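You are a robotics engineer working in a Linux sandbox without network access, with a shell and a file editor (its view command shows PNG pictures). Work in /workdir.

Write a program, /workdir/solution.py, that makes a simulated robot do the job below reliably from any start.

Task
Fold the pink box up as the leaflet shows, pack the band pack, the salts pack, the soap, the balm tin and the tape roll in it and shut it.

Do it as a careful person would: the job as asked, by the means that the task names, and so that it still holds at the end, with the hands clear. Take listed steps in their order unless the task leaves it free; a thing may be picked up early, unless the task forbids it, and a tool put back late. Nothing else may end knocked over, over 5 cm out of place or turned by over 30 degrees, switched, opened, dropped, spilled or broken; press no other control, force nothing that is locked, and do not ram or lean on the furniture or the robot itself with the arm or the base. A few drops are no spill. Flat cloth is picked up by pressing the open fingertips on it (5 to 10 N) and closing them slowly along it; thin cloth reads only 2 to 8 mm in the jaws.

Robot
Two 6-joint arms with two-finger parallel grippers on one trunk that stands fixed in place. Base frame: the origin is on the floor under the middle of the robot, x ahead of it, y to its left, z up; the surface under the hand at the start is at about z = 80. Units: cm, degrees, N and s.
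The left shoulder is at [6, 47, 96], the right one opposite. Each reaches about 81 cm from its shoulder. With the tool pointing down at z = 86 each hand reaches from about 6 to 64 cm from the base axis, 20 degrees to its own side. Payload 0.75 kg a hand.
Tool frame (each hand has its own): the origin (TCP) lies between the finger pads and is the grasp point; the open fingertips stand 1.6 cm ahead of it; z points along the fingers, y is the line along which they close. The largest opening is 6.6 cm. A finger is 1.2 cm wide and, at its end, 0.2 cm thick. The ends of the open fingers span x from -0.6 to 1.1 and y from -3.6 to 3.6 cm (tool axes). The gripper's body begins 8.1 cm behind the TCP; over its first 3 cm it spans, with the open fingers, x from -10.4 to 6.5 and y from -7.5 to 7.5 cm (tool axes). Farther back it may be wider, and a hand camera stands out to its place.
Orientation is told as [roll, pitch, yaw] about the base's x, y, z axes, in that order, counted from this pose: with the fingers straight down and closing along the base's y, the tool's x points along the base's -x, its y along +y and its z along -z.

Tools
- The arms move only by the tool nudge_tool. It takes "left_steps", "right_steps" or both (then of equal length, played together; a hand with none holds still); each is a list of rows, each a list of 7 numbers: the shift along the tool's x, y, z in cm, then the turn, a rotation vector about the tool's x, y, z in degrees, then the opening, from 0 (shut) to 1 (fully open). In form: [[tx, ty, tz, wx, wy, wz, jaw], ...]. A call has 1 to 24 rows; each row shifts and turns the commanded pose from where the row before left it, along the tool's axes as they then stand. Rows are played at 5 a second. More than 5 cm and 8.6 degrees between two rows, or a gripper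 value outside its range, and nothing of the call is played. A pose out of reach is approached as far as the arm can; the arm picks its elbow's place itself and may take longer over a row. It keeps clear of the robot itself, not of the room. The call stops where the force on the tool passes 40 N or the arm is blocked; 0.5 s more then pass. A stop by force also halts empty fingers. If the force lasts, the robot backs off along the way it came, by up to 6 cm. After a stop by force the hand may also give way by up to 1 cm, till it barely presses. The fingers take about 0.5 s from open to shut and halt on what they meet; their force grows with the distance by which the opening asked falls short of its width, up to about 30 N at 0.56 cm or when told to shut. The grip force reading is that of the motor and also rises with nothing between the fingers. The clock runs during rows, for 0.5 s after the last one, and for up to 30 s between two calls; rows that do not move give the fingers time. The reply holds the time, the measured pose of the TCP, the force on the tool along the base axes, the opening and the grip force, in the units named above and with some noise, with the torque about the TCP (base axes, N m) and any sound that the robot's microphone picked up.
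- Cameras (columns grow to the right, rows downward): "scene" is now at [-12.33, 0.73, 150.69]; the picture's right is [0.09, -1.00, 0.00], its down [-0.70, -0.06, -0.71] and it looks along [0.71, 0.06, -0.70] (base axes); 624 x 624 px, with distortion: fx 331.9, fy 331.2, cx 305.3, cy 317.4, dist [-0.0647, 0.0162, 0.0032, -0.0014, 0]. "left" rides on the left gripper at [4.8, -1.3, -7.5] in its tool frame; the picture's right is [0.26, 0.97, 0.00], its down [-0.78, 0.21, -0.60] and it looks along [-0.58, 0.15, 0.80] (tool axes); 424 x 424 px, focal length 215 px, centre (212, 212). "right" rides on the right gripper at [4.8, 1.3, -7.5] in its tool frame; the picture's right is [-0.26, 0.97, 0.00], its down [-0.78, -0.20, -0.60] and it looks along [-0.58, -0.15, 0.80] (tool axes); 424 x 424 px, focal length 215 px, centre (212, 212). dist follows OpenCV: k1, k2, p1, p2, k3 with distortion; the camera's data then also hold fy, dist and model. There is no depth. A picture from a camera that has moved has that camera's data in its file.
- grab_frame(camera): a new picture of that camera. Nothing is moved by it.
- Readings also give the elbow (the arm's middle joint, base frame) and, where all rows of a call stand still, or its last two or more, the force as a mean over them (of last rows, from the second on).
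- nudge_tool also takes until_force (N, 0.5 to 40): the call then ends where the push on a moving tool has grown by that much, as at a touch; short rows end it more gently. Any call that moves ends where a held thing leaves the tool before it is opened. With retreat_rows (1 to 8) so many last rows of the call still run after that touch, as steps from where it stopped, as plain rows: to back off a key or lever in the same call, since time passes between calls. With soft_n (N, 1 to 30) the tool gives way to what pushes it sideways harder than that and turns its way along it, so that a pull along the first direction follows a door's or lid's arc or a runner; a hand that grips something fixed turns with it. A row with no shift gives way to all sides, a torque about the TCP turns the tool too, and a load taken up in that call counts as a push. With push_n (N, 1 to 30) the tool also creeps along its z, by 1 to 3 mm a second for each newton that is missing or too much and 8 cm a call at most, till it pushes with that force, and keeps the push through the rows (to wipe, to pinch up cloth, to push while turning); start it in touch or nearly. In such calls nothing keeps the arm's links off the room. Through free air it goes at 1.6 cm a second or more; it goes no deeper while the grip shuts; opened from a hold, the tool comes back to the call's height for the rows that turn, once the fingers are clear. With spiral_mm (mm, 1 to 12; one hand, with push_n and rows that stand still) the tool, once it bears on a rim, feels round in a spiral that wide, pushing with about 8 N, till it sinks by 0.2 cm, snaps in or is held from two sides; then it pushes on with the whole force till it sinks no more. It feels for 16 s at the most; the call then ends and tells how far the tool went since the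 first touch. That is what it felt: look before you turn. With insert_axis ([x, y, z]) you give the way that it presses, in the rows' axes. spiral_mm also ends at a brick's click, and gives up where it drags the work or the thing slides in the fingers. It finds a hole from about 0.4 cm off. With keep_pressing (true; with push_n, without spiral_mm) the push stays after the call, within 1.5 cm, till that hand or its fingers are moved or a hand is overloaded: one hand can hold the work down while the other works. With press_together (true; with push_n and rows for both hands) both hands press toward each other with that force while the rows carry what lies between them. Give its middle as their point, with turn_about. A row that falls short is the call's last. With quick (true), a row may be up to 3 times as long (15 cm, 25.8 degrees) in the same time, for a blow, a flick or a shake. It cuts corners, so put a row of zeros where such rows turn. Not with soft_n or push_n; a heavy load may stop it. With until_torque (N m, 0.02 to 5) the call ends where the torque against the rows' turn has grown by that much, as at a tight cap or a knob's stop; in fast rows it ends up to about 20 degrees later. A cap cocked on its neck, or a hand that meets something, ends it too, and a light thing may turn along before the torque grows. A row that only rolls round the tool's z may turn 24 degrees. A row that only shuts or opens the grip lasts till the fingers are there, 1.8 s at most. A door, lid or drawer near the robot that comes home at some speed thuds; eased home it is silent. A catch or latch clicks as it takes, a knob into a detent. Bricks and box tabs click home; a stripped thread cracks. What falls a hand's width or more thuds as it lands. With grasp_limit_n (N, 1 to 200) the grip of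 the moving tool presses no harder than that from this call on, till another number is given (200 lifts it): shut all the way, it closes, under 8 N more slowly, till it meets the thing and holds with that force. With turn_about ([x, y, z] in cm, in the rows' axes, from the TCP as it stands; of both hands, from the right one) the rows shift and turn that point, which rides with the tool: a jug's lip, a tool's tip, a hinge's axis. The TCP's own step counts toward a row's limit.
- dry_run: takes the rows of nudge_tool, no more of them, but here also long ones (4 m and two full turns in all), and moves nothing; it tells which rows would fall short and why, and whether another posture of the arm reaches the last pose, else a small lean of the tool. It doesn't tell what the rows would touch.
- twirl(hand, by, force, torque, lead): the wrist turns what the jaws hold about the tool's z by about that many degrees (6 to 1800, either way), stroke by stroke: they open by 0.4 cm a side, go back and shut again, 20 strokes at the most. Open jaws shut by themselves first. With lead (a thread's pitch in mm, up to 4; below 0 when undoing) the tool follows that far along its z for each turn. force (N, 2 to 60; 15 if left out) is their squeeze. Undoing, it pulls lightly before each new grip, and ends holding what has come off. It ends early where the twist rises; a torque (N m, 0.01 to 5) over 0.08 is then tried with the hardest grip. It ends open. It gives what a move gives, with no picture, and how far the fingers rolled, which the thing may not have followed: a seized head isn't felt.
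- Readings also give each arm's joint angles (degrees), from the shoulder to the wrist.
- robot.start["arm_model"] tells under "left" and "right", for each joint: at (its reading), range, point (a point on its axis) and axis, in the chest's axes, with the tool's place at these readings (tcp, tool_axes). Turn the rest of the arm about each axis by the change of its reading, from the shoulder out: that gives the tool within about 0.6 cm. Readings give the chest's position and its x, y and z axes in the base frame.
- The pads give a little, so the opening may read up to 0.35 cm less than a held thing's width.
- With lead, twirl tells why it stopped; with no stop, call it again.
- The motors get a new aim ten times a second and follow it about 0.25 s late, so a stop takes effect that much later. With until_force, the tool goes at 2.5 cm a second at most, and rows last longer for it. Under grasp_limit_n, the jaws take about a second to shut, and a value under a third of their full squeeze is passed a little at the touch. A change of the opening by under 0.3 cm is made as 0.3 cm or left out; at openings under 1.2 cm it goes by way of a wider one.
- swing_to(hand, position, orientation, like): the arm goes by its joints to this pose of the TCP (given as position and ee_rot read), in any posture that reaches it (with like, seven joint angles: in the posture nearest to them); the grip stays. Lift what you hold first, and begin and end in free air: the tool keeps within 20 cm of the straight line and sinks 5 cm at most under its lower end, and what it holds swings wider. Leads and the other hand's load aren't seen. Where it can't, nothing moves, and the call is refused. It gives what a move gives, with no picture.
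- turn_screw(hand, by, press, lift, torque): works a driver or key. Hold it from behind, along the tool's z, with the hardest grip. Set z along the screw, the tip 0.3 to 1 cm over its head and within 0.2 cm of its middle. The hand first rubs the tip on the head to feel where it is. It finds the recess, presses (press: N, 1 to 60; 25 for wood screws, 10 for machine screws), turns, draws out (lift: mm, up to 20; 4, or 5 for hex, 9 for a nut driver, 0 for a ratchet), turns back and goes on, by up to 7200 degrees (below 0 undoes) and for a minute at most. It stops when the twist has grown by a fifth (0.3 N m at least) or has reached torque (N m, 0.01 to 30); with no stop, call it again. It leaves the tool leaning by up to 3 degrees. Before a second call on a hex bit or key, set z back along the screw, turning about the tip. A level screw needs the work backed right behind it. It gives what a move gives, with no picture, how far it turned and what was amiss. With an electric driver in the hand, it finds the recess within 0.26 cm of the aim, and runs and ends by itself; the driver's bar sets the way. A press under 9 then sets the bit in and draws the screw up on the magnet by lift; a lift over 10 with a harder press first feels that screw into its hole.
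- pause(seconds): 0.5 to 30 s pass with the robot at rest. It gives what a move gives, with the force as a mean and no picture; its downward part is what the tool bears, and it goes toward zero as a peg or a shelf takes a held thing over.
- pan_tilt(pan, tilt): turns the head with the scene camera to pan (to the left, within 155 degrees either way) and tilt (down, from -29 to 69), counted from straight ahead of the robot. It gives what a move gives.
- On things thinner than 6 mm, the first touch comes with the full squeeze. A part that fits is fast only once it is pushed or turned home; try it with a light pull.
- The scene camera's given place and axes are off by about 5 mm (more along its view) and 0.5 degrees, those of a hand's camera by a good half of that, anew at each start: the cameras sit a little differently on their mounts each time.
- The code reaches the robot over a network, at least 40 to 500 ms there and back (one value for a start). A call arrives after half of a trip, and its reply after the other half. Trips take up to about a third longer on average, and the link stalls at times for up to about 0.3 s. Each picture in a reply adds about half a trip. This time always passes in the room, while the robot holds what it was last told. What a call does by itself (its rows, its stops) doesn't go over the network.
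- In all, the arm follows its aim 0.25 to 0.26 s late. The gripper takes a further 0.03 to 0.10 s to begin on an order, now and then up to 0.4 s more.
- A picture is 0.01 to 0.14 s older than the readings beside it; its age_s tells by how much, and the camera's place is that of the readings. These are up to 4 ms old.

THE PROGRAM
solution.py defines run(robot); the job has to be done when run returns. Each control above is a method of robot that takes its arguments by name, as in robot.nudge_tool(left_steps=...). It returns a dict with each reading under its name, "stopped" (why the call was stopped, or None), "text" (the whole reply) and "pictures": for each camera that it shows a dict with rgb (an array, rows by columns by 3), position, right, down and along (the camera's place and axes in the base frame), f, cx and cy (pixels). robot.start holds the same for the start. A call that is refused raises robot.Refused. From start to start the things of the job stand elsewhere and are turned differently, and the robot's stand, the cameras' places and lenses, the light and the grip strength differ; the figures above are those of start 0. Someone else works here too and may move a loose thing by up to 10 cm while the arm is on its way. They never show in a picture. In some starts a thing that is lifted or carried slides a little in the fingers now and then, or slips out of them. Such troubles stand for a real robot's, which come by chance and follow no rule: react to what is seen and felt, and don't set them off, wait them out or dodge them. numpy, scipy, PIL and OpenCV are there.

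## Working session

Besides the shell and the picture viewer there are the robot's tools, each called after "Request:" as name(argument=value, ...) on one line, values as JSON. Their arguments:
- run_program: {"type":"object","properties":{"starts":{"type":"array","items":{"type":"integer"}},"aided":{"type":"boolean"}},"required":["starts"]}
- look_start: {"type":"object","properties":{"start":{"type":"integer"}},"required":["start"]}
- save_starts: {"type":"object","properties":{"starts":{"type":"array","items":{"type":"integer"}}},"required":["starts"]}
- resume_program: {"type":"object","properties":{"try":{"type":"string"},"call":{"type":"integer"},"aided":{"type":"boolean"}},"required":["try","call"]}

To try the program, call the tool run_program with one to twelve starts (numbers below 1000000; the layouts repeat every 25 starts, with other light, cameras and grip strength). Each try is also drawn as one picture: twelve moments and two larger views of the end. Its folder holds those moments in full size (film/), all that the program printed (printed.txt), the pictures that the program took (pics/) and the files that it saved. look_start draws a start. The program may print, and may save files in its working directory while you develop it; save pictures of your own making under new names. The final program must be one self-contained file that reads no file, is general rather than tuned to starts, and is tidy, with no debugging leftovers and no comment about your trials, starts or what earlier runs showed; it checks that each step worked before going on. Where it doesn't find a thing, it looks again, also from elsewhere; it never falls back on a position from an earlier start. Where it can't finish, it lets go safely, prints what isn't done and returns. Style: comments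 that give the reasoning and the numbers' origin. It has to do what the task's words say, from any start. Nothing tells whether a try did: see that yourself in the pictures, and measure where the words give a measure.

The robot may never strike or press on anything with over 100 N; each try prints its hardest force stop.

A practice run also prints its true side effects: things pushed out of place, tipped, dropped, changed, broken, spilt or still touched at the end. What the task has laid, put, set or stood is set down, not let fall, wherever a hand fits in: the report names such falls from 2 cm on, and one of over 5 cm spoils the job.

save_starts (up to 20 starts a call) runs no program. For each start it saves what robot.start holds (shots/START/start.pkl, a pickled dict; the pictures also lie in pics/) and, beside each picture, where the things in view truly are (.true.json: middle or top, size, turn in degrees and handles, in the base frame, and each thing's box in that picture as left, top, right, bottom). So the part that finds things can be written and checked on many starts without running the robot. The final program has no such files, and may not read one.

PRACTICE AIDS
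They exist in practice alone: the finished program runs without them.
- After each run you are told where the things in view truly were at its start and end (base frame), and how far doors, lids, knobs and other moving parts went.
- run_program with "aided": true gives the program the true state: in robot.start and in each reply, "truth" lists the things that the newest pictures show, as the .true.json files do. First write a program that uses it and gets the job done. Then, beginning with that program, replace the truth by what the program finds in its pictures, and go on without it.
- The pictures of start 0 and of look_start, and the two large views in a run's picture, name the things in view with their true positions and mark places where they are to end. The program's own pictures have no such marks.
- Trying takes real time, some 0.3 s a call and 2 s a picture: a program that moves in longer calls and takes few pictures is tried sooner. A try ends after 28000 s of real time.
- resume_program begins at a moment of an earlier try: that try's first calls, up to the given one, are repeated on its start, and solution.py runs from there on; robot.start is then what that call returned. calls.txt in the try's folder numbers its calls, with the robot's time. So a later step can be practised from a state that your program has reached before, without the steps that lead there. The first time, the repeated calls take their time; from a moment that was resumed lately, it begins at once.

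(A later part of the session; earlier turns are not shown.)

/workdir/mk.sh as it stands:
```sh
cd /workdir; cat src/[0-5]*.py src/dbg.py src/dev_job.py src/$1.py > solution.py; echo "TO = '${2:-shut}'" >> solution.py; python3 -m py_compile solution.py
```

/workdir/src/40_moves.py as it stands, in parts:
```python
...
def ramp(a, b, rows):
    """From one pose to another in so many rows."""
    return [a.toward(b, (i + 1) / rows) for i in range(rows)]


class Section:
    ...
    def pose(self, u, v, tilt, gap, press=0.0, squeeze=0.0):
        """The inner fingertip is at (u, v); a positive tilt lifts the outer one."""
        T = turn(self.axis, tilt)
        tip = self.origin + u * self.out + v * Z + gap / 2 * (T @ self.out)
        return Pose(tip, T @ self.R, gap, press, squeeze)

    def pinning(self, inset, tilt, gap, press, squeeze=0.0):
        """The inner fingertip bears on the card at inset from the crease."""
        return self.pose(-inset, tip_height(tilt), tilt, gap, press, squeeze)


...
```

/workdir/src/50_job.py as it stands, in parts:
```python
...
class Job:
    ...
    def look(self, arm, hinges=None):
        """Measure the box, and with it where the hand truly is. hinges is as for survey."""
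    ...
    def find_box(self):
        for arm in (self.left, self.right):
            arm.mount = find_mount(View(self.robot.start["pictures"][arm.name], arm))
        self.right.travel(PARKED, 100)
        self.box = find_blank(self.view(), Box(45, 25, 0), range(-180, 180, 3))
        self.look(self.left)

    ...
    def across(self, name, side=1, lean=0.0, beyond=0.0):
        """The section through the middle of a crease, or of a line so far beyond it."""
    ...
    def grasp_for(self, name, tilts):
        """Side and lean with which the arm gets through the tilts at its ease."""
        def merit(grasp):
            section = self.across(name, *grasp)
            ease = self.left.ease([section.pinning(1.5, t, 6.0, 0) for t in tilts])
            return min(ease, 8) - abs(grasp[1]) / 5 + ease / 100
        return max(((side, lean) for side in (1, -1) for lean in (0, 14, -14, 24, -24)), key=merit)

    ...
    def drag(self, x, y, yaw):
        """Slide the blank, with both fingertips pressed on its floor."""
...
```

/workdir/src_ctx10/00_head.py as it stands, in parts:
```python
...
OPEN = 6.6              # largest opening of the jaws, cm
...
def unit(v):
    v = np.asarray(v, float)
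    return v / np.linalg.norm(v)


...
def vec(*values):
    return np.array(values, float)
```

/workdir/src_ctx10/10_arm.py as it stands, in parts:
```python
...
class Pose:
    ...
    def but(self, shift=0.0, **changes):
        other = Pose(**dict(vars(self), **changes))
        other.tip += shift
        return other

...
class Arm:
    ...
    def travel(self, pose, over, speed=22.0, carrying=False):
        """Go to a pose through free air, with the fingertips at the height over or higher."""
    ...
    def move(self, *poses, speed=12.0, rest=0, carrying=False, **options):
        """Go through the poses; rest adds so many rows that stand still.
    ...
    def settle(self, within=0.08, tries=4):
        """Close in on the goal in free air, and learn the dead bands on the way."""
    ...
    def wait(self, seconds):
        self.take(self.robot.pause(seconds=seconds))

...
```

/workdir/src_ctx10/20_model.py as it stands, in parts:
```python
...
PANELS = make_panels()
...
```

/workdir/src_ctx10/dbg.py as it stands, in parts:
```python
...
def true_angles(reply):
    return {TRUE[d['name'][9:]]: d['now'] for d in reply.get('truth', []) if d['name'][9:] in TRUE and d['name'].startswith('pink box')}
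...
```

```bash
cd /workdir; cat src/x17.py; awk '/saved side-/{exit} {print}' runs/077_start104/printed.txt | head -12 | cut -c1-200
```

```text
plain arc (l=10) + right stop breaks BACK crease w/o tipping (run 051 'raised' 657: rest b24 l10; flap unbent to 84 as tilt lagged 15).
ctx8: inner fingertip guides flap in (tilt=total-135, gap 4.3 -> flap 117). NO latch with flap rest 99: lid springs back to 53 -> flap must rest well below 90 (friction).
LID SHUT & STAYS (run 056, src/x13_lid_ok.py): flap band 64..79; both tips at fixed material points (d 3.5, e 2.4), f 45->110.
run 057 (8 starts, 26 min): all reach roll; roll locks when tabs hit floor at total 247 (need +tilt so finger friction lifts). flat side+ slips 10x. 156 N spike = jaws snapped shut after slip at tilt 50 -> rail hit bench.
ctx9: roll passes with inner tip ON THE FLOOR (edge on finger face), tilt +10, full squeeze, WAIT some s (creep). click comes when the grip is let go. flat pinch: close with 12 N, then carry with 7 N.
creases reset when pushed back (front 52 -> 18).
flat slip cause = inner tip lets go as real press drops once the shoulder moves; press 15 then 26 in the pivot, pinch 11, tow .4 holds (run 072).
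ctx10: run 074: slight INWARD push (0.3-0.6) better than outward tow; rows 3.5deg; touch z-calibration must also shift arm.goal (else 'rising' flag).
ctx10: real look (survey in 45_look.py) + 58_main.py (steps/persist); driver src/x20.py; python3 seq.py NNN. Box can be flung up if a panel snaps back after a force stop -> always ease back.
def attempt(J, name, grasp, dp, pinch, tow, tilt=-2.3):
    arm = J.left
    length, beyond, hs = PANELS[name].length, 0, [name]
    if name == 'top': length, beyond, hs = 5.1, .33, ['top', 'inner']
    arm.travel(J.across(name, *grasp, beyond).pose(*((-8, 13) if name == 'flap' else (-2, 7.5)), 0, OPEN), 87)
    import io, contextlib
    with contextlib.redirect_stdout(io.StringIO()): J.look(arm, [])
    s = J.across(name, *grasp, beyond)
    drawing = s.out @ unit((s.origin - arm.chain.shoulder) * vec(1, 1, 0)); press = 22 + 4 * drawing + dp
    inset = min(1.5, OPEN - 0.55 - length)
    print('%-5s P%.0f p%d t%+.1f' % (name, press, pinch, tow), end=' ')
    def rep():
        now = arm.pose(); tb = true_box(arm.reply)
        sh = (vec(*tb[0][:2], TABLE) - J.box.p) if tb else 0 * X
        e = now.tip - arm.goal.tip; sg = np.sign(now.R[:, 1] @ s.out)
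        th = sum(true_angles(arm.reply).get(h, np.nan) for h in hs); F = np.array(arm.reply['left_force'])
        print('th%.0f sp%+.1f b%+.1f,%+.1f e%+.1f,%+.1f,%+.2f T%.1f g%.0f F%.0f,%.0f,%.0f' % (th, now.gap - inset - length, sh @ s.out, sh @ s.axis, e @ s.out, e @ s.axis, e[2], math.degrees(math.asin(now.R[2, 1] * sg)), arm.reply['left_finger_force'], F @ s.out, F @ s.axis, F[2]), end=' | ')
        return th
    arm.move(s.pose(2 - inset, 6.5, tilt, OPEN), s.pose(2 - inset, 1.6, tilt, OPEN), s.pose(-inset, 1.1, tilt, OPEN)); arm.settle(0.12, 2)
    arm.move(*ramp(arm.goal, s.pinning(inset, tilt, OPEN, 12), 3))
    dz = np.clip(arm.pose().tip[2] - arm.goal.tip[2], -.4, .4); s.origin[2] += dz; print('dz%+.2f' % dz, end=' ')
    arm.goal = s.pinning(inset, tilt, OPEN, 19)
    arm.move(arm.goal, arm.goal.but(squeeze=OPEN - inset - length + 1.4), rest=4, grasp_limit_n=pinch); rep()
    now = arm.pose()
    s.origin += s.out * ((now.tip - s.origin) @ s.out - now.gap / 2 + inset)
    arm.goal = s.pinning(inset, tilt, now.gap, 19, 1)
    arm.move(*[s.pinning(inset - tow * min(1, (t + 2) / 8), t, now.gap, press, 1) for t in (0, 3.5, 7)], speed=6.5)
    th = rep(); print('OK' if th > 6 else '--')
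    arm.move(s.pinning(inset, 3, now.gap + .2, 6), s.pinning(inset, 0, now.gap + .4, 6))
    arm.move(s.pose(-inset, 1.1, 0, OPEN), s.pose(-inset, 2, 0, OPEN))
def script(J):
    J.begin()
    for name in ('side-', 'side+', 'top', 'flap'):
        if name != 'side-': J.drag(40, 24, 0)
        grasp = J.grasp_for(name, range(-3, 58, 10))
        for v in ((0, 11, .4), (0, 11, 0), (0, 11, -.6), (0, 15, -.6), (-7, 11, -.6), (0, 8.5, -1.0)):
            attempt(J, name, grasp, *v)
look 4 l s316/343 h300/311 box [51.3 28.3] -13.4 ([0.2 0. ])  | ERR 
look 7 l s330/347 h76/85 box [51.2 28.3] -13.2 ([0.1 0. ])  | ERR 
   dragged err [ 0.3 -0.   0. ] w6.6/6.6 gf 0.0 F [13 -4  7] [45.0, 29.7] 
look 12 l s320/341 h87/93 box [44.8 29.8] -16.1 ([-0.1  0.1])  | ERR 
look 15 l s297/319 h110/114 box [44.8 29.8] -15.9 ([-0.1  0.1]) side-=-1 | ERR 
   pinch tilt -2.2 slid 0.21 spare -0.61 dz -0.13 err [-0.2  0.3 -0. ] w5.5/6.6 gf 9.4 F [ 1 -1 16] [44.7, 29.8] 
   stroke 0>56 press 18/11 err [ 0.4 -0.2 -0.2] w3.4/4.8 gf 0.1 F [-12   2  16] [45.4, 29.6] 
look 25 l s295/317 h103/107 box [45.3 29.7] -16.0 ([-0.1  0. ]) side-=-1 | ERR 
   pinch tilt -2.2 slid 0.34 spare -0.68 dz -0.09 err [-0.1  0.1 -0. ] w5.4/6.6 gf 10.0 F [ 0  2 16] [45.2, 29.6] 
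   stroke 0>56 press 19/11 err [ 0.3 -0.3 -0.2] w3.3/4.7 gf 0.1 F [-14   4  15] [45.7, 29.6] 
look 34 l s295/315 h102/106 box [45.7 29.7] -16.2 ([-0.   0.1]) side-=-1 | ERR 
   pinch tilt -2.2 slid 0.23 spare -0.61 dz -0.09 err [-0.1  0.1  0. ] w5.5/6.6 gf 9.4 F [-1  1 16] [45.6, 29.7] 
```

```bash
cd /workdir
cat > src/x22.py <<'EOF'
import io, contextlib
def attempt(J, name, grasp, tilt=-2.2, pinch=11, push=1.0, rows=3, dp=2, less=0.0, first=12):
    arm = J.left; length = PANELS[name].length
    arm.travel(J.across(name, *grasp).pose(-2, 7.5, 0, OPEN), 87)
    with contextlib.redirect_stdout(io.StringIO()): J.look(arm)
    s = J.across(name, *grasp)
    drawing = s.out @ unit((s.origin - arm.chain.shoulder) * vec(1, 1, 0)); press = 19.5 + 4 * drawing + dp; steady = 13 + 2 * drawing
    inset = min(1.5, OPEN - 0.55 - length) - less
    def rep(full=True):
        now = arm.pose(); e = now.tip - arm.goal.tip; sg = np.sign(now.R[:, 1] @ s.out)
        th = true_angles(arm.reply).get(name, np.nan); F = np.array(arm.reply['left_force'])
        print('th%4.1f w%.2f' % (th, now.gap), 'e%+.1f,%+.2f T%.1f g%.0f F%.0f,%.0f' % (e @ s.out, e[2], math.degrees(math.asin(now.R[2, 1] * sg)), arm.reply['left_finger_force'], F @ s.out, F[2]) if full else '', end=' | ')
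    arm.move(s.pose(2 - inset, 6.5, tilt, OPEN), s.pose(2 - inset, 1.6, tilt, OPEN), s.pose(-inset, 1.1, tilt, OPEN)); arm.settle(0.12, 2)
    arm.move(*ramp(arm.goal, s.pinning(inset, tilt, OPEN, 12), 3))
    dz = np.clip(arm.pose().tip[2] - arm.goal.tip[2], -.4, .4) * Z; s.origin += dz; arm.goal = arm.goal.but(dz)
    p = arm.goal.but(press=steady + 4)
    arm.move(p, p.but(squeeze=OPEN - inset - length + 1.4), rest=4, grasp_limit_n=first); rep()
    now = arm.pose()
    s.origin += s.out * ((now.tip - s.origin) @ s.out - now.gap / 2 + inset)
    arm.goal = s.pinning(inset, tilt, now.gap, p.press, 1)
    arm.move(*[s.pinning(inset + push * (0.35 - 0.2 * drawing) * min(1, (t - tilt) / 8), t, now.gap, press, 1.2) for t in np.linspace(tilt, 6.5, rows + 1)[1:]], speed=9, grasp_limit_n=pinch)
    rep(); arm.wait(1); rep(False); print()
    arm.move(s.pinning(inset, 3, now.gap + .2, 6), s.pinning(inset, 0, now.gap + .4, 6))
    arm.move(s.pose(-inset, 1.1, 0, OPEN), s.pose(-inset, 2, 0, OPEN))
SETS = [{}, dict(tilt=-3.2), dict(tilt=-4.2), dict(pinch=7), dict(pinch=17), dict(push=0), dict(rows=2), dict(dp=-6), dict(push=2), dict(tilt=-3.2, first=18, pinch=14)]
def script(J):
    with contextlib.redirect_stdout(io.StringIO()): J.find_box()
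    x, y = J.box.p[:2]
    for name in ('side-', 'side+'):
        with contextlib.redirect_stdout(io.StringIO()): J.drag(*((np.clip(x, 39.5, 44.5), max(22, y + 1.5), J.box.yaw) if name == 'side-' else (41, max(22, y + 1.5), 0)))
        grasp = J.grasp_for(name, range(-3, 58, 10)); print(name, grasp)
        for v in SETS:
            print('%-14s' % ','.join('%s%g' % (k[:2], x) for k, x in v.items()), end=' '); attempt(J, name, grasp, **v)
EOF
sh mk.sh x22
```

```text
(no output)
```

Request:
run_program(starts=[104,102,108], aided=true)

```text
start 104: the program ran to its end; ended at 399 s after 248 calls; force stops 1, the hardest at 45 N; side effects: none; picture: runs/078_start104/film.png
truly, at the start (base frame, cm): pink box middle [51.1, 28.3, 80.1], turned -13.0 degrees; band pack middle [52.9, 1.3, 81.5], turned -87.0 degrees; pink box inside top [51.1, 28.5, 80.3], turned -13.0 degrees; salts pack middle [45.5, 1.4, 81.6], turned -94.0 degrees; soap middle [38.2, 1.3, 81.3], turned -88.0 degrees; balm tin middle [49.4, -8.6, 81.3], turned -90.0 degrees; tape roll middle [40.9, -8.6, 81.6], turned -90.0 degrees; pink box left front ear middle [35.4, 20.9, 80.1], turned to -0.0 degrees (shut 90.0, open 0.0); pink box left side middle [37.8, 31.3, 80.1], turned to 0.0 degrees (shut 90.0, open 0.0); pink box front wall middle [48.7, 17.9, 80.1], turned to -0.0 degrees (shut 90.0, open 0.0); pink box wall top middle [48.1, 15.2, 80.1], turned to -0.0 degrees (shut 90.0, open 0.0); pink box inner wall middle [47.5, 12.6, 80.1], turned to -0.0 degrees (shut 90.0, open 0.0); dark goods tray middle [45.4, -3.4, 80.5], turned -90.0 degrees; pink box left back ear middle [40.2, 41.6, 80.1], turned to 0.0 degrees (shut 90.0, open 0.0); pink box back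 wall middle [53.5, 38.7, 80.1], turned to -0.0 degrees (shut 90.0, open 0.0); pink box right front ear middle [62.0, 14.8, 80.1], turned to -0.0 degrees (shut 90.0, open 0.0)
truly, at the end (base frame, cm): pink box middle [40.3, 30.0, 80.2], turned -19.0 degrees; band pack middle [52.9, 1.3, 81.5], turned -87.0 degrees; pink box inside top [40.4, 30.1, 80.3], turned -19.0 degrees; salts pack middle [45.5, 1.4, 81.6], turned -94.0 degrees; soap middle [38.2, 1.3, 81.3], turned -88.0 degrees; balm tin middle [49.4, -8.6, 81.3], turned -90.0 degrees; tape roll middle [40.9, -8.6, 81.6], turned -90.0 degrees; pink box right side middle [53.2, 25.5, 80.2], turned to 0.1 degrees (shut 90.0, open 0.0); pink box right front ear middle [49.6, 15.4, 80.2], turned to 0.1 degrees (shut 90.0, open 0.0); pink box right back ear middle [56.6, 35.5, 80.2], turned to 0.1 degrees (shut 90.0, open 0.0); middle bench drawer middle [55.0, 30.0, 66.8], slid to 0.0 (shut 0.0, open 36.0); pink box front wall middle [36.8, 19.9, 80.2], turned to 0.1 degrees (shut 90.0, open 0.0); pink box back wall middle [43.8, 40.0, 80.2], turned to -0.0 degrees (shut 90.0, open 0.0); pink box wall top middle [35.9, 17.3, 80.2], turned to -0.0 degrees (shut 90.0, open 0.0); pink box inner wall middle [35.0, 14.7, 80.2], turned to -0.0 degrees (shut 90.0, open 0.0); pink box right lid wing middle [59.1, 45.7, 80.2], turned to 0.0 degrees (shut 90.0, open 0.0)
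truly, parts that move: pink box left front ear turns from 90 (shut) to 0 (open) degrees: -0 at the start, -0 to -0 on the way, 0 at the end; pink box left side turns from 90 (shut) to 0 (open) degrees: 0 at the start, 0 to 12.6 on the way, 0 at the end; pink box front wall turns from 90 (shut) to 0 (open) degrees: -0 at the start, -0 to 0.1 on the way, 0.1 at the end; pink box wall top turns from 90 (shut) to 0 (open) degrees: -0 at the start, -0 to -0 on the way, -0 at the end; pink box inner wall turns from 90 (shut) to 0 (open) degrees: -0 at the start, -0 to -0 on the way, -0 at the end; pink box left back ear turns from 90 (shut) to 0 (open) degrees: 0 at the start, 0 to 0 on the way, 0 at the end; pink box back wall turns from 90 (shut) to 0 (open) degrees: -0 at the start, -0 to -0 on the way, -0 at the end; pink box right front ear turns from 90 (shut) to 0 (open) degrees: -0 at the start, -0 to 0.1 on the way, 0.1 at the end

start 102: the program ran to its end; ended at 377 s after 248 calls; force stops 0; side effects: none; picture: runs/078_start102/film.png
truly, at the start (base frame, cm): pink box middle [44.6, 24.4, 80.1], turned 1.0 degrees; band pack middle [53.5, -4.4, 81.5], turned -87.0 degrees; pink box inside top [44.6, 24.6, 80.3], turned 1.0 degrees; salts pack middle [46.1, -4.2, 81.6], turned -94.0 degrees; soap middle [38.8, -4.3, 81.3], turned -88.0 degrees; balm tin middle [50.0, -14.2, 81.3], turned -90.0 degrees; tape roll middle [41.5, -14.2, 81.6], turned -90.0 degrees; pink box left side middle [31.0, 24.1, 80.1], turned to -0.0 degrees (shut 90.0, open 0.0); pink box left front ear middle [31.2, 13.4, 80.1], turned to -0.0 degrees (shut 90.0, open 0.0); pink box front wall middle [44.8, 13.8, 80.1], turned to -0.0 degrees (shut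 90.0, open 0.0); pink box wall top middle [44.9, 11.0, 80.1], turned to -0.0 degrees (shut 90.0, open 0.0); dark goods tray middle [46.0, -9.0, 80.5], turned -90.0 degrees; pink box inner wall middle [44.9, 8.2, 80.1], turned to -0.0 degrees (shut 90.0, open 0.0); pink box left back ear middle [30.8, 34.7, 80.1], turned to 0.0 degrees (shut 90.0, open 0.0); pink box back wall middle [44.4, 35.0, 80.1], turned to -0.0 degrees (shut 90.0, open 0.0); pink box right front ear middle [58.4, 13.9, 80.1], turned to -0.0 degrees (shut 90.0, open 0.0)
truly, at the end (base frame, cm): pink box middle [37.6, 25.6, 80.2], turned -1.0 degrees; band pack middle [53.5, -4.4, 81.5], turned -87.0 degrees; pink box inside top [37.6, 25.8, 80.3], turned -1.0 degrees; salts pack middle [46.1, -4.2, 81.6], turned -94.0 degrees; soap middle [38.8, -4.3, 81.3], turned -88.0 degrees; balm tin middle [50.0, -14.2, 81.3], turned -90.0 degrees; tape roll middle [41.5, -14.2, 81.6], turned -90.0 degrees; pink box right side middle [51.2, 25.5, 80.2], turned to 0.0 degrees (shut 90.0, open 0.0); pink box right front ear middle [51.0, 14.7, 80.2], turned to 0.3 degrees (shut 90.0, open 0.0); pink box right back ear middle [51.3, 36.0, 80.2], turned to 0.0 degrees (shut 90.0, open 0.0); middle bench drawer middle [55.0, 25.0, 66.8], slid to 0.0 (shut 0.0, open 36.0); pink box front wall middle [37.4, 15.0, 80.2], turned to 0.1 degrees (shut 90.0, open 0.0); pink box back wall middle [37.7, 36.3, 80.1], turned to -0.0 degrees (shut 90.0, open 0.0); pink box wall top middle [37.4, 12.2, 80.2], turned to -0.0 degrees (shut 90.0, open 0.0); pink box inner wall middle [37.4, 9.5, 80.2], turned to -0.0 degrees (shut 90.0, open 0.0); pink box right lid wing middle [50.4, 46.5, 80.2], turned to 0.0 degrees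 (shut 90.0, open 0.0)
truly, parts that move: pink box left side turns from 90 (shut) to 0 (open) degrees: -0 at the start, -0 to 14.9 on the way, 0.1 at the end; pink box left front ear turns from 90 (shut) to 0 (open) degrees: -0 at the start, -0 to 0.1 on the way, 0.1 at the end; pink box front wall turns from 90 (shut) to 0 (open) degrees: -0 at the start, -0 to 0.2 on the way, 0.1 at the end; pink box wall top turns from 90 (shut) to 0 (open) degrees: -0 at the start, -0 to -0 on the way, -0 at the end; pink box inner wall turns from 90 (shut) to 0 (open) degrees: -0 at the start, -0 to -0 on the way, -0 at the end; pink box left back ear turns from 90 (shut) to 0 (open) degrees: 0 at the start, 0 to 0.1 on the way, 0.1 at the end; pink box back wall turns from 90 (shut) to 0 (open) degrees: -0 at the start, -0 to -0 on the way, -0 at the end; pink box right front ear turns from 90 (shut) to 0 (open) degrees: -0 at the start, -0 to 0.3 on the way, 0.3 at the end

start 108: the program ran to its end; ended at 378 s after 251 calls; force stops 0; side effects: none; picture: runs/078_start108/film.png
truly, at the start (base frame, cm): pink box middle [45.3, 22.3, 80.1], turned 6.0 degrees; band pack middle [39.4, -18.9, 81.5], turned 179.0 degrees; pink box inside top [45.2, 22.4, 80.3], turned 6.0 degrees; salts pack middle [40.0, -11.5, 81.6], turned 172.0 degrees; soap middle [40.4, -4.2, 81.3], turned 178.0 degrees; balm tin middle [29.8, -14.8, 81.3], turned 176.0 degrees; tape roll middle [30.4, -6.3, 81.6], turned 176.0 degrees; pink box left front ear middle [32.8, 10.2, 80.1], turned to -0.0 degrees (shut 90.0, open 0.0); pink box left side middle [31.7, 20.9, 80.1], turned to 0.0 degrees (shut 90.0, open 0.0); pink box front wall middle [46.4, 11.7,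 80.1], turned to -0.0 degrees (shut 90.0, open 0.0); dark goods tray middle [35.3, -11.1, 80.5], turned 176.0 degrees; pink box wall top middle [46.6, 8.9, 80.1], turned to -0.0 degrees (shut 90.0, open 0.0); pink box inner wall middle [46.9, 6.2, 80.1], turned to -0.0 degrees (shut 90.0, open 0.0); pink box left back ear middle [30.7, 31.4, 80.1], turned to 0.0 degrees (shut 90.0, open 0.0); start key middle [53.1, -14.5, 85.9], slid to -0.0 (shut 0.0, open 0.2); add key middle [53.1, -10.5, 85.9], slid to -0.0 (shut 0.0, open 0.2)
truly, at the end (base frame, cm): pink box middle [39.5, 22.8, 80.2], turned 6.0 degrees; band pack middle [39.4, -18.9, 81.5], turned 179.0 degrees; pink box inside top [39.5, 23.0, 80.3], turned 6.0 degrees; salts pack middle [40.0, -11.5, 81.6], turned 172.0 degrees; soap middle [40.4, -4.2, 81.3], turned 178.0 degrees; balm tin middle [29.8, -14.8, 81.3], turned 176.0 degrees; tape roll middle [30.4, -6.3, 81.6], turned 176.0 degrees; pink box right side middle [53.1, 24.2, 80.2], turned to 0.0 degrees (shut 90.0, open 0.0); pink box right front ear middle [54.1, 13.5, 80.2], turned to 0.1 degrees (shut 90.0, open 0.0); pink box right back ear middle [52.0, 34.7, 80.2], turned to 0.1 degrees (shut 90.0, open 0.0); pink box front wall middle [40.5, 12.3, 80.2], turned to 0.1 degrees (shut 90.0, open 0.0); pink box back wall middle [38.5, 33.4, 80.2], turned to -0.0 degrees (shut 90.0, open 0.0); middle bench drawer middle [45.0, 25.0, 66.8], slid to 0.0 (shut 0.0, open 36.0); pink box wall top middle [40.8, 9.5, 80.2], turned to -0.0 degrees (shut 90.0, open 0.0); pink box right lid wing middle [50.0, 45.0, 80.2], turned to 0.0 degrees (shut 90.0, open 0.0); pink box inner wall middle [41.1, 6.8, 80.2], turned to -0.0 degrees (shut 90.0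, open 0.0)
truly, parts that move: pink box left front ear turns from 90 (shut) to 0 (open) degrees: -0 at the start, -0 to 0.1 on the way, 0.1 at the end; pink box left side turns from 90 (shut) to 0 (open) degrees: 0 at the start, 0 to 11.6 on the way, 0 at the end; pink box front wall turns from 90 (shut) to 0 (open) degrees: -0 at the start, -0 to 0.2 on the way, 0.1 at the end; pink box wall top turns from 90 (shut) to 0 (open) degrees: -0 at the start, -0 to -0 on the way, -0 at the end; pink box inner wall turns from 90 (shut) to 0 (open) degrees: -0 at the start, -0 to -0 on the way, -0 at the end; pink box left back ear turns from 90 (shut) to 0 (open) degrees: 0 at the start, 0 to 0.1 on the way, 0.1 at the end; start key slides from 0 (shut) to 2 (open) mm: -0 at the start, -0 to -0 on the way, -0 at the end; add key slides from 0 (shut) to 2 (open) mm: -0 at the start, -0 to -0 on the way, -0 at the end
```

```bash
cd /workdir; for d in runs/078_*; do echo $d; grep -v '^  *$' $d/printed.txt | cut -c1-150; done
```

```text
runs/078_start102
side- (-1, 0)
               th 0.1 w6.00 e-0.2,-0.03 T-2.7 g9 F-1,22 | th12.8 w5.94 e+0.3,-0.05 T7.2 g9 F12,19 | th12.8 w5.94  | 
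ti-3.2         th 0.1 w5.76 e-0.1,+0.00 T-3.3 g10 F-0,22 | th12.7 w5.70 e+0.4,-0.08 T6.9 g9 F13,21 | th12.7 w5.70  | 
ti-4.2         th-0.0 w5.97 e-0.2,+0.00 T-4.8 g9 F-3,21 | th14.9 w5.91 e+0.3,-0.05 T6.9 g10 F11,19 | th14.9 w5.91  | 
pi7            th 0.0 w5.85 e-0.0,-0.03 T-2.4 g10 F-1,18 | th11.2 w5.67 e+0.4,-0.08 T6.7 g8 F12,19 | th11.6 w5.67  | 
pi17           th 0.1 w5.91 e-0.2,-0.01 T-2.3 g9 F-2,20 | th11.9 w5.85 e+0.3,-0.07 T7.1 g14 F13,19 | th11.9 w5.85  | 
pu0            th 0.1 w5.73 e-0.0,-0.01 T-2.3 g9 F-0,22 | th10.1 w5.67 e-0.1,-0.10 T6.0 g9 F5,14 | th10.4 w5.67  | 
ro2            th 0.1 w5.76 e-0.0,-0.02 T-2.2 g10 F1,20 | th11.6 w5.70 e+0.4,-0.09 T7.1 g9 F12,21 | th11.6 w5.70  | 
dp-6           th 0.0 w5.85 e-0.1,+0.02 T-2.5 g10 F0,19 | th11.7 w5.79 e+0.4,-0.03 T7.0 g9 F12,17 | th11.7 w5.79  | 
pu2            th 0.0 w5.85 e-0.0,+0.00 T-2.4 g10 F0,17 | th 0.0 w4.56 e+0.3,-0.14 T7.1 g0 F2,18 | th 0.0 w4.56  | 
ti-3.2,fi18,pi14 th 0.1 w5.61 e+0.1,+0.03 T-3.3 g16 F0,22 | th12.0 w5.37 e+0.5,-0.07 T6.8 g12 F10,20 | th12.1 w5.37  | 
side+ (-1, 14)
               th 0.0 w6.36 e-0.3,-0.03 T-2.9 g10 F-3,30 | th11.9 w6.24 e-0.2,+0.04 T6.3 g9 F21,26 | th11.9 w6.24  | 
ti-3.2         th 0.1 w5.70 e+0.0,-0.02 T-3.1 g10 F-5,21 | th10.4 w5.52 e-0.3,-0.03 T6.0 g10 F15,23 | th10.4 w5.52  | 
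ti-4.2         th 0.0 w4.62 e-0.1,-0.06 T-4.2 g0 F8,22 | th 9.2 w4.35 e-0.2,-0.07 T6.0 g10 F18,22 | th 9.3 w4.35  | 
pi7            th-0.0 w6.33 e-0.2,-0.02 T-2.7 g10 F1,22 | th11.0 w6.18 e-0.2,+0.04 T6.1 g5 F17,25 | th11.2 w6.18  | 
pi17           th-0.0 w6.18 e-0.2,-0.02 T-2.5 g9 F-1,27 | th11.3 w6.12 e+0.1,+0.07 T6.2 g15 F18,24 | th11.3 w6.12  | 
pu0            th 0.0 w6.12 e-0.2,-0.01 T-2.5 g10 F10,25 | th11.4 w6.09 e-0.1,+0.07 T6.3 g9 F17,24 | th11.4 w6.09  | 
ro2            th-0.0 w6.15 e-0.2,-0.02 T-2.6 g10 F1,23 | th11.2 w6.09 e+0.0,+0.01 T6.2 g9 F18,24 | th11.2 w6.09  | 
dp-6           th-0.0 w6.00 e-0.2,-0.01 T-2.6 g10 F-6,19 | th10.6 w5.82 e-0.2,+0.02 T6.1 g9 F15,17 | th10.6 w5.82  | 
pu2            th-0.0 w6.15 e-0.2,-0.01 T-2.6 g10 F6,24 | th10.9 w6.00 e-0.1,+0.03 T6.2 g9 F19,23 | th10.9 w6.00  | 
ti-3.2,fi18,pi14 th 0.0 w5.07 e+0.2,-0.08 T-2.7 g11 F4,19 | th 9.0 w4.89 e-0.1,-0.10 T6.1 g12 F17,23 | th 9.0 w4.89  | 
runs/078_start104
side- (-1, 0)
               th 0.1 w5.41 e+0.2,+0.01 T-2.5 g9 F-2,16 | th 9.6 w5.15 e+0.4,+0.07 T6.8 g10 F13,18 | th 9.7 w5.15  | 
ti-3.2         th 0.0 w5.38 e+0.1,+0.01 T-3.5 g10 F-1,20 | th11.8 w5.31 e+0.5,+0.07 T7.1 g9 F16,20 | th11.8 w5.31  | 
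ti-4.2         th 0.1 w5.41 e+0.1,-0.02 T-4.4 g10 F1,20 | th12.6 w5.31 e+0.3,+0.05 T6.7 g9 F16,23 | th12.5 w5.31  | 
pi7            th 0.2 w5.48 e+0.1,-0.04 T-2.4 g10 F1,18 | th10.1 w5.28 e+0.5,+0.01 T6.5 g6 F17,22 | th10.2 w5.28  | 
pi17           th 0.0 w5.45 e+0.1,-0.02 T-2.6 g10 F-4,19 | th 8.6 w4.92 e+0.3,+0.02 T6.4 g15 F17,24 | th 8.8 w4.92  | 
   STOP 70 stopped in row 2 (left hand): the force on the tool passed its limit at 45 N (the readings are from after the 
pu0            th 0.1 w5.54 e+0.0,+0.02 T-2.6 g10 F-4,21 | th10.2 w5.51 e-0.0,+0.06 T6.1 g10 F10,20 | th10.2 w5.51  | 
ro2            th 0.0 w5.58 e-0.0,-0.02 T-2.5 g10 F1,17 | th 9.5 w5.38 e+0.2,+0.03 T6.3 g10 F15,24 | th 9.5 w5.38  | 
dp-6           th 0.0 w5.58 e+0.0,-0.02 T-2.6 g10 F2,17 | th 0.4 w4.39 e-0.2,-0.03 T6.0 g0 F1,11 | th 0.4 w4.39  | 
pu2            th 0.4 w5.51 e+0.0,-0.05 T-2.4 g9 F-2,19 | th 9.8 w5.25 e+0.5,+0.01 T7.0 g9 F17,24 | th 9.8 w5.25  | 
ti-3.2,fi18,pi14 th 0.0 w5.51 e+0.2,-0.02 T-3.0 g15 F8,27 | th10.2 w5.25 e+0.4,+0.02 T6.6 g13 F14,23 | th10.2 w5.25  | 
side+ (-1, 14)
               th 0.0 w6.14 e-0.2,-0.00 T-2.8 g10 F-4,30 | th11.5 w5.97 e-0.1,-0.05 T6.8 g10 F19,22 | th11.5 w5.97  | 
ti-3.2         th-0.0 w6.01 e+0.1,-0.02 T-2.5 g9 F-2,25 | th10.8 w5.91 e-0.0,-0.14 T6.5 g9 F21,21 | th10.8 w5.91  | 
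ti-4.2         th-0.0 w5.18 e+0.4,-0.08 T-2.8 g10 F12,23 | th 9.2 w5.02 e-0.2,-0.28 T6.4 g9 F18,22 | th 9.2 w5.02  | 
pi7            th-0.0 w6.20 e-0.2,+0.01 T-2.0 g10 F-5,26 | th10.1 w6.11 e-0.1,-0.08 T6.3 g6 F22,24 | th10.2 w6.11  | 
pi17           th 0.0 w6.07 e-0.0,+0.01 T-1.9 g10 F9,29 | th 9.5 w5.84 e-0.1,-0.10 T6.6 g15 F19,25 | th 9.5 w5.84  | 
pu0            th 0.0 w6.14 e-0.2,-0.01 T-1.9 g9 F-7,25 | th10.9 w6.07 e-0.0,-0.07 T6.8 g9 F21,23 | th10.9 w6.07  | 
ro2            th 0.0 w5.97 e+0.0,-0.01 T-2.0 g10 F-5,21 | th10.1 w5.91 e+0.0,-0.11 T6.4 g9 F21,22 | th10.1 w5.91  | 
dp-6           th 0.0 w5.97 e-0.2,-0.01 T-2.1 g10 F-6,25 | th 9.9 w5.81 e-0.0,-0.10 T6.5 g9 F16,17 | th 9.9 w5.81  | 
pu2            th-0.0 w6.11 e-0.1,-0.03 T-2.0 g10 F0,28 | th 9.6 w5.87 e-0.2,-0.13 T6.4 g9 F14,22 | th 9.6 w5.87  | 
ti-3.2,fi18,pi14 th-0.0 w5.15 e+0.2,-0.06 T-2.2 g12 F6,21 | th 9.1 w5.02 e-0.1,-0.22 T6.7 g13 F20,22 | th 9.1 w5.02  | 
runs/078_start108
side- (-1, 0)
               th 0.0 w5.89 e-0.2,+0.01 T-2.6 g11 F1,16 | th11.5 w5.83 e+0.4,-0.00 T6.7 g10 F12,18 | th11.6 w5.83  | 
ti-3.2         th 0.0 w5.19 e+0.3,-0.07 T-3.1 g10 F3,24 | th10.9 w5.16 e+0.5,-0.09 T6.9 g9 F13,20 | th11.1 w5.16  | 
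ti-4.2         th-0.0 w4.90 e+0.8,-0.10 T-3.3 g8 F6,28 | th 9.9 w4.58 e+0.4,-0.20 T6.6 g11 F11,20 | th10.0 w4.58  | 
pi7            th 0.0 w5.92 e-0.1,+0.00 T-2.5 g10 F-1,19 | th11.5 w5.86 e+0.4,+0.01 T6.8 g5 F14,23 | th11.6 w5.86  | 
pi17           th 0.0 w5.80 e+0.0,+0.02 T-2.8 g9 F2,23 | th10.4 w5.57 e+0.4,-0.02 T6.7 g15 F12,24 | th10.5 w5.57  | 
pu0            th-0.0 w5.97 e+0.0,-0.01 T-2.6 g11 F-3,26 | th11.0 w5.92 e+0.0,-0.04 T6.1 g11 F9,20 | th11.1 w5.92  | 
ro2            th-0.0 w5.68 e-0.0,+0.00 T-2.6 g11 F-3,20 | th11.1 w5.63 e+0.4,-0.02 T6.7 g10 F15,24 | th11.4 w5.63  | 
dp-6           th-0.0 w5.89 e-0.1,-0.03 T-2.4 g12 F-6,20 | th10.5 w5.65 e+0.3,-0.06 T6.7 g8 F11,15 | th10.5 w5.65  | 
pu2            th 0.1 w6.03 e-0.2,-0.02 T-2.2 g12 F-1,18 | th11.0 w5.77 e+0.4,-0.05 T7.1 g9 F14,23 | th11.0 w5.77  | 
ti-3.2,fi18,pi14 th-0.0 w5.25 e+0.4,-0.02 T-3.0 g17 F0,31 | th10.9 w5.19 e+0.5,-0.06 T6.9 g15 F15,21 | th11.0 w5.19  | 
side+ (-1, 0)
               th 0.0 w6.23 e-0.3,-0.01 T-2.7 g11 F7,32 | th10.9 w6.09 e-0.2,-0.01 T5.9 g9 F20,23 | th10.9 w6.09  | 
ti-3.2         th 0.0 w5.54 e+0.1,-0.05 T-2.9 g12 F10,28 | th10.0 w5.42 e-0.1,-0.10 T5.9 g9 F16,20 | th10.0 w5.42  | 
ti-4.2         th-0.0 w4.93 e+0.3,-0.06 T-3.1 g7 F-5,18 | th 8.9 w4.78 e-0.2,-0.20 T5.7 g8 F18,20 | th 9.2 w4.78  | 
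pi7            th-0.0 w6.00 e-0.1,-0.02 T-2.6 g10 F-2,25 | th10.3 w5.97 e-0.1,-0.03 T5.8 g5 F20,22 | th10.6 w5.94  | 
pi17           th 0.0 w6.09 e-0.3,+0.02 T-2.4 g12 F9,31 | th11.1 w6.00 e-0.0,+0.03 T6.4 g15 F20,24 | th11.1 w6.00  | 
pu0            th-0.0 w6.15 e-0.2,-0.00 T-2.4 g11 F-1,24 | th10.4 w6.06 e-0.2,-0.02 T5.7 g9 F20,23 | th10.6 w6.06  | 
ro2            th-0.0 w6.03 e-0.1,-0.00 T-2.6 g12 F-8,24 | th10.8 w5.97 e+0.1,+0.00 T5.9 g11 F19,22 | th11.0 w5.97  | 
dp-6           th-0.0 w6.06 e-0.2,-0.03 T-2.6 g12 F9,26 | th10.8 w5.97 e+0.0,-0.04 T6.1 g9 F17,17 | th11.0 w5.97  | 
pu2            th 0.0 w6.09 e-0.2,-0.02 T-2.6 g11 F2,24 | th10.8 w5.97 e-0.1,-0.02 T6.2 g9 F10,20 | th10.8 w5.97  | 
ti-3.2,fi18,pi14 th-0.0 w5.37 e+0.1,-0.06 T-2.9 g17 F-0,21 | th 9.4 w5.22 e-0.1,-0.16 T5.8 g15 F18,22 | th 9.4 w5.19  | 
```

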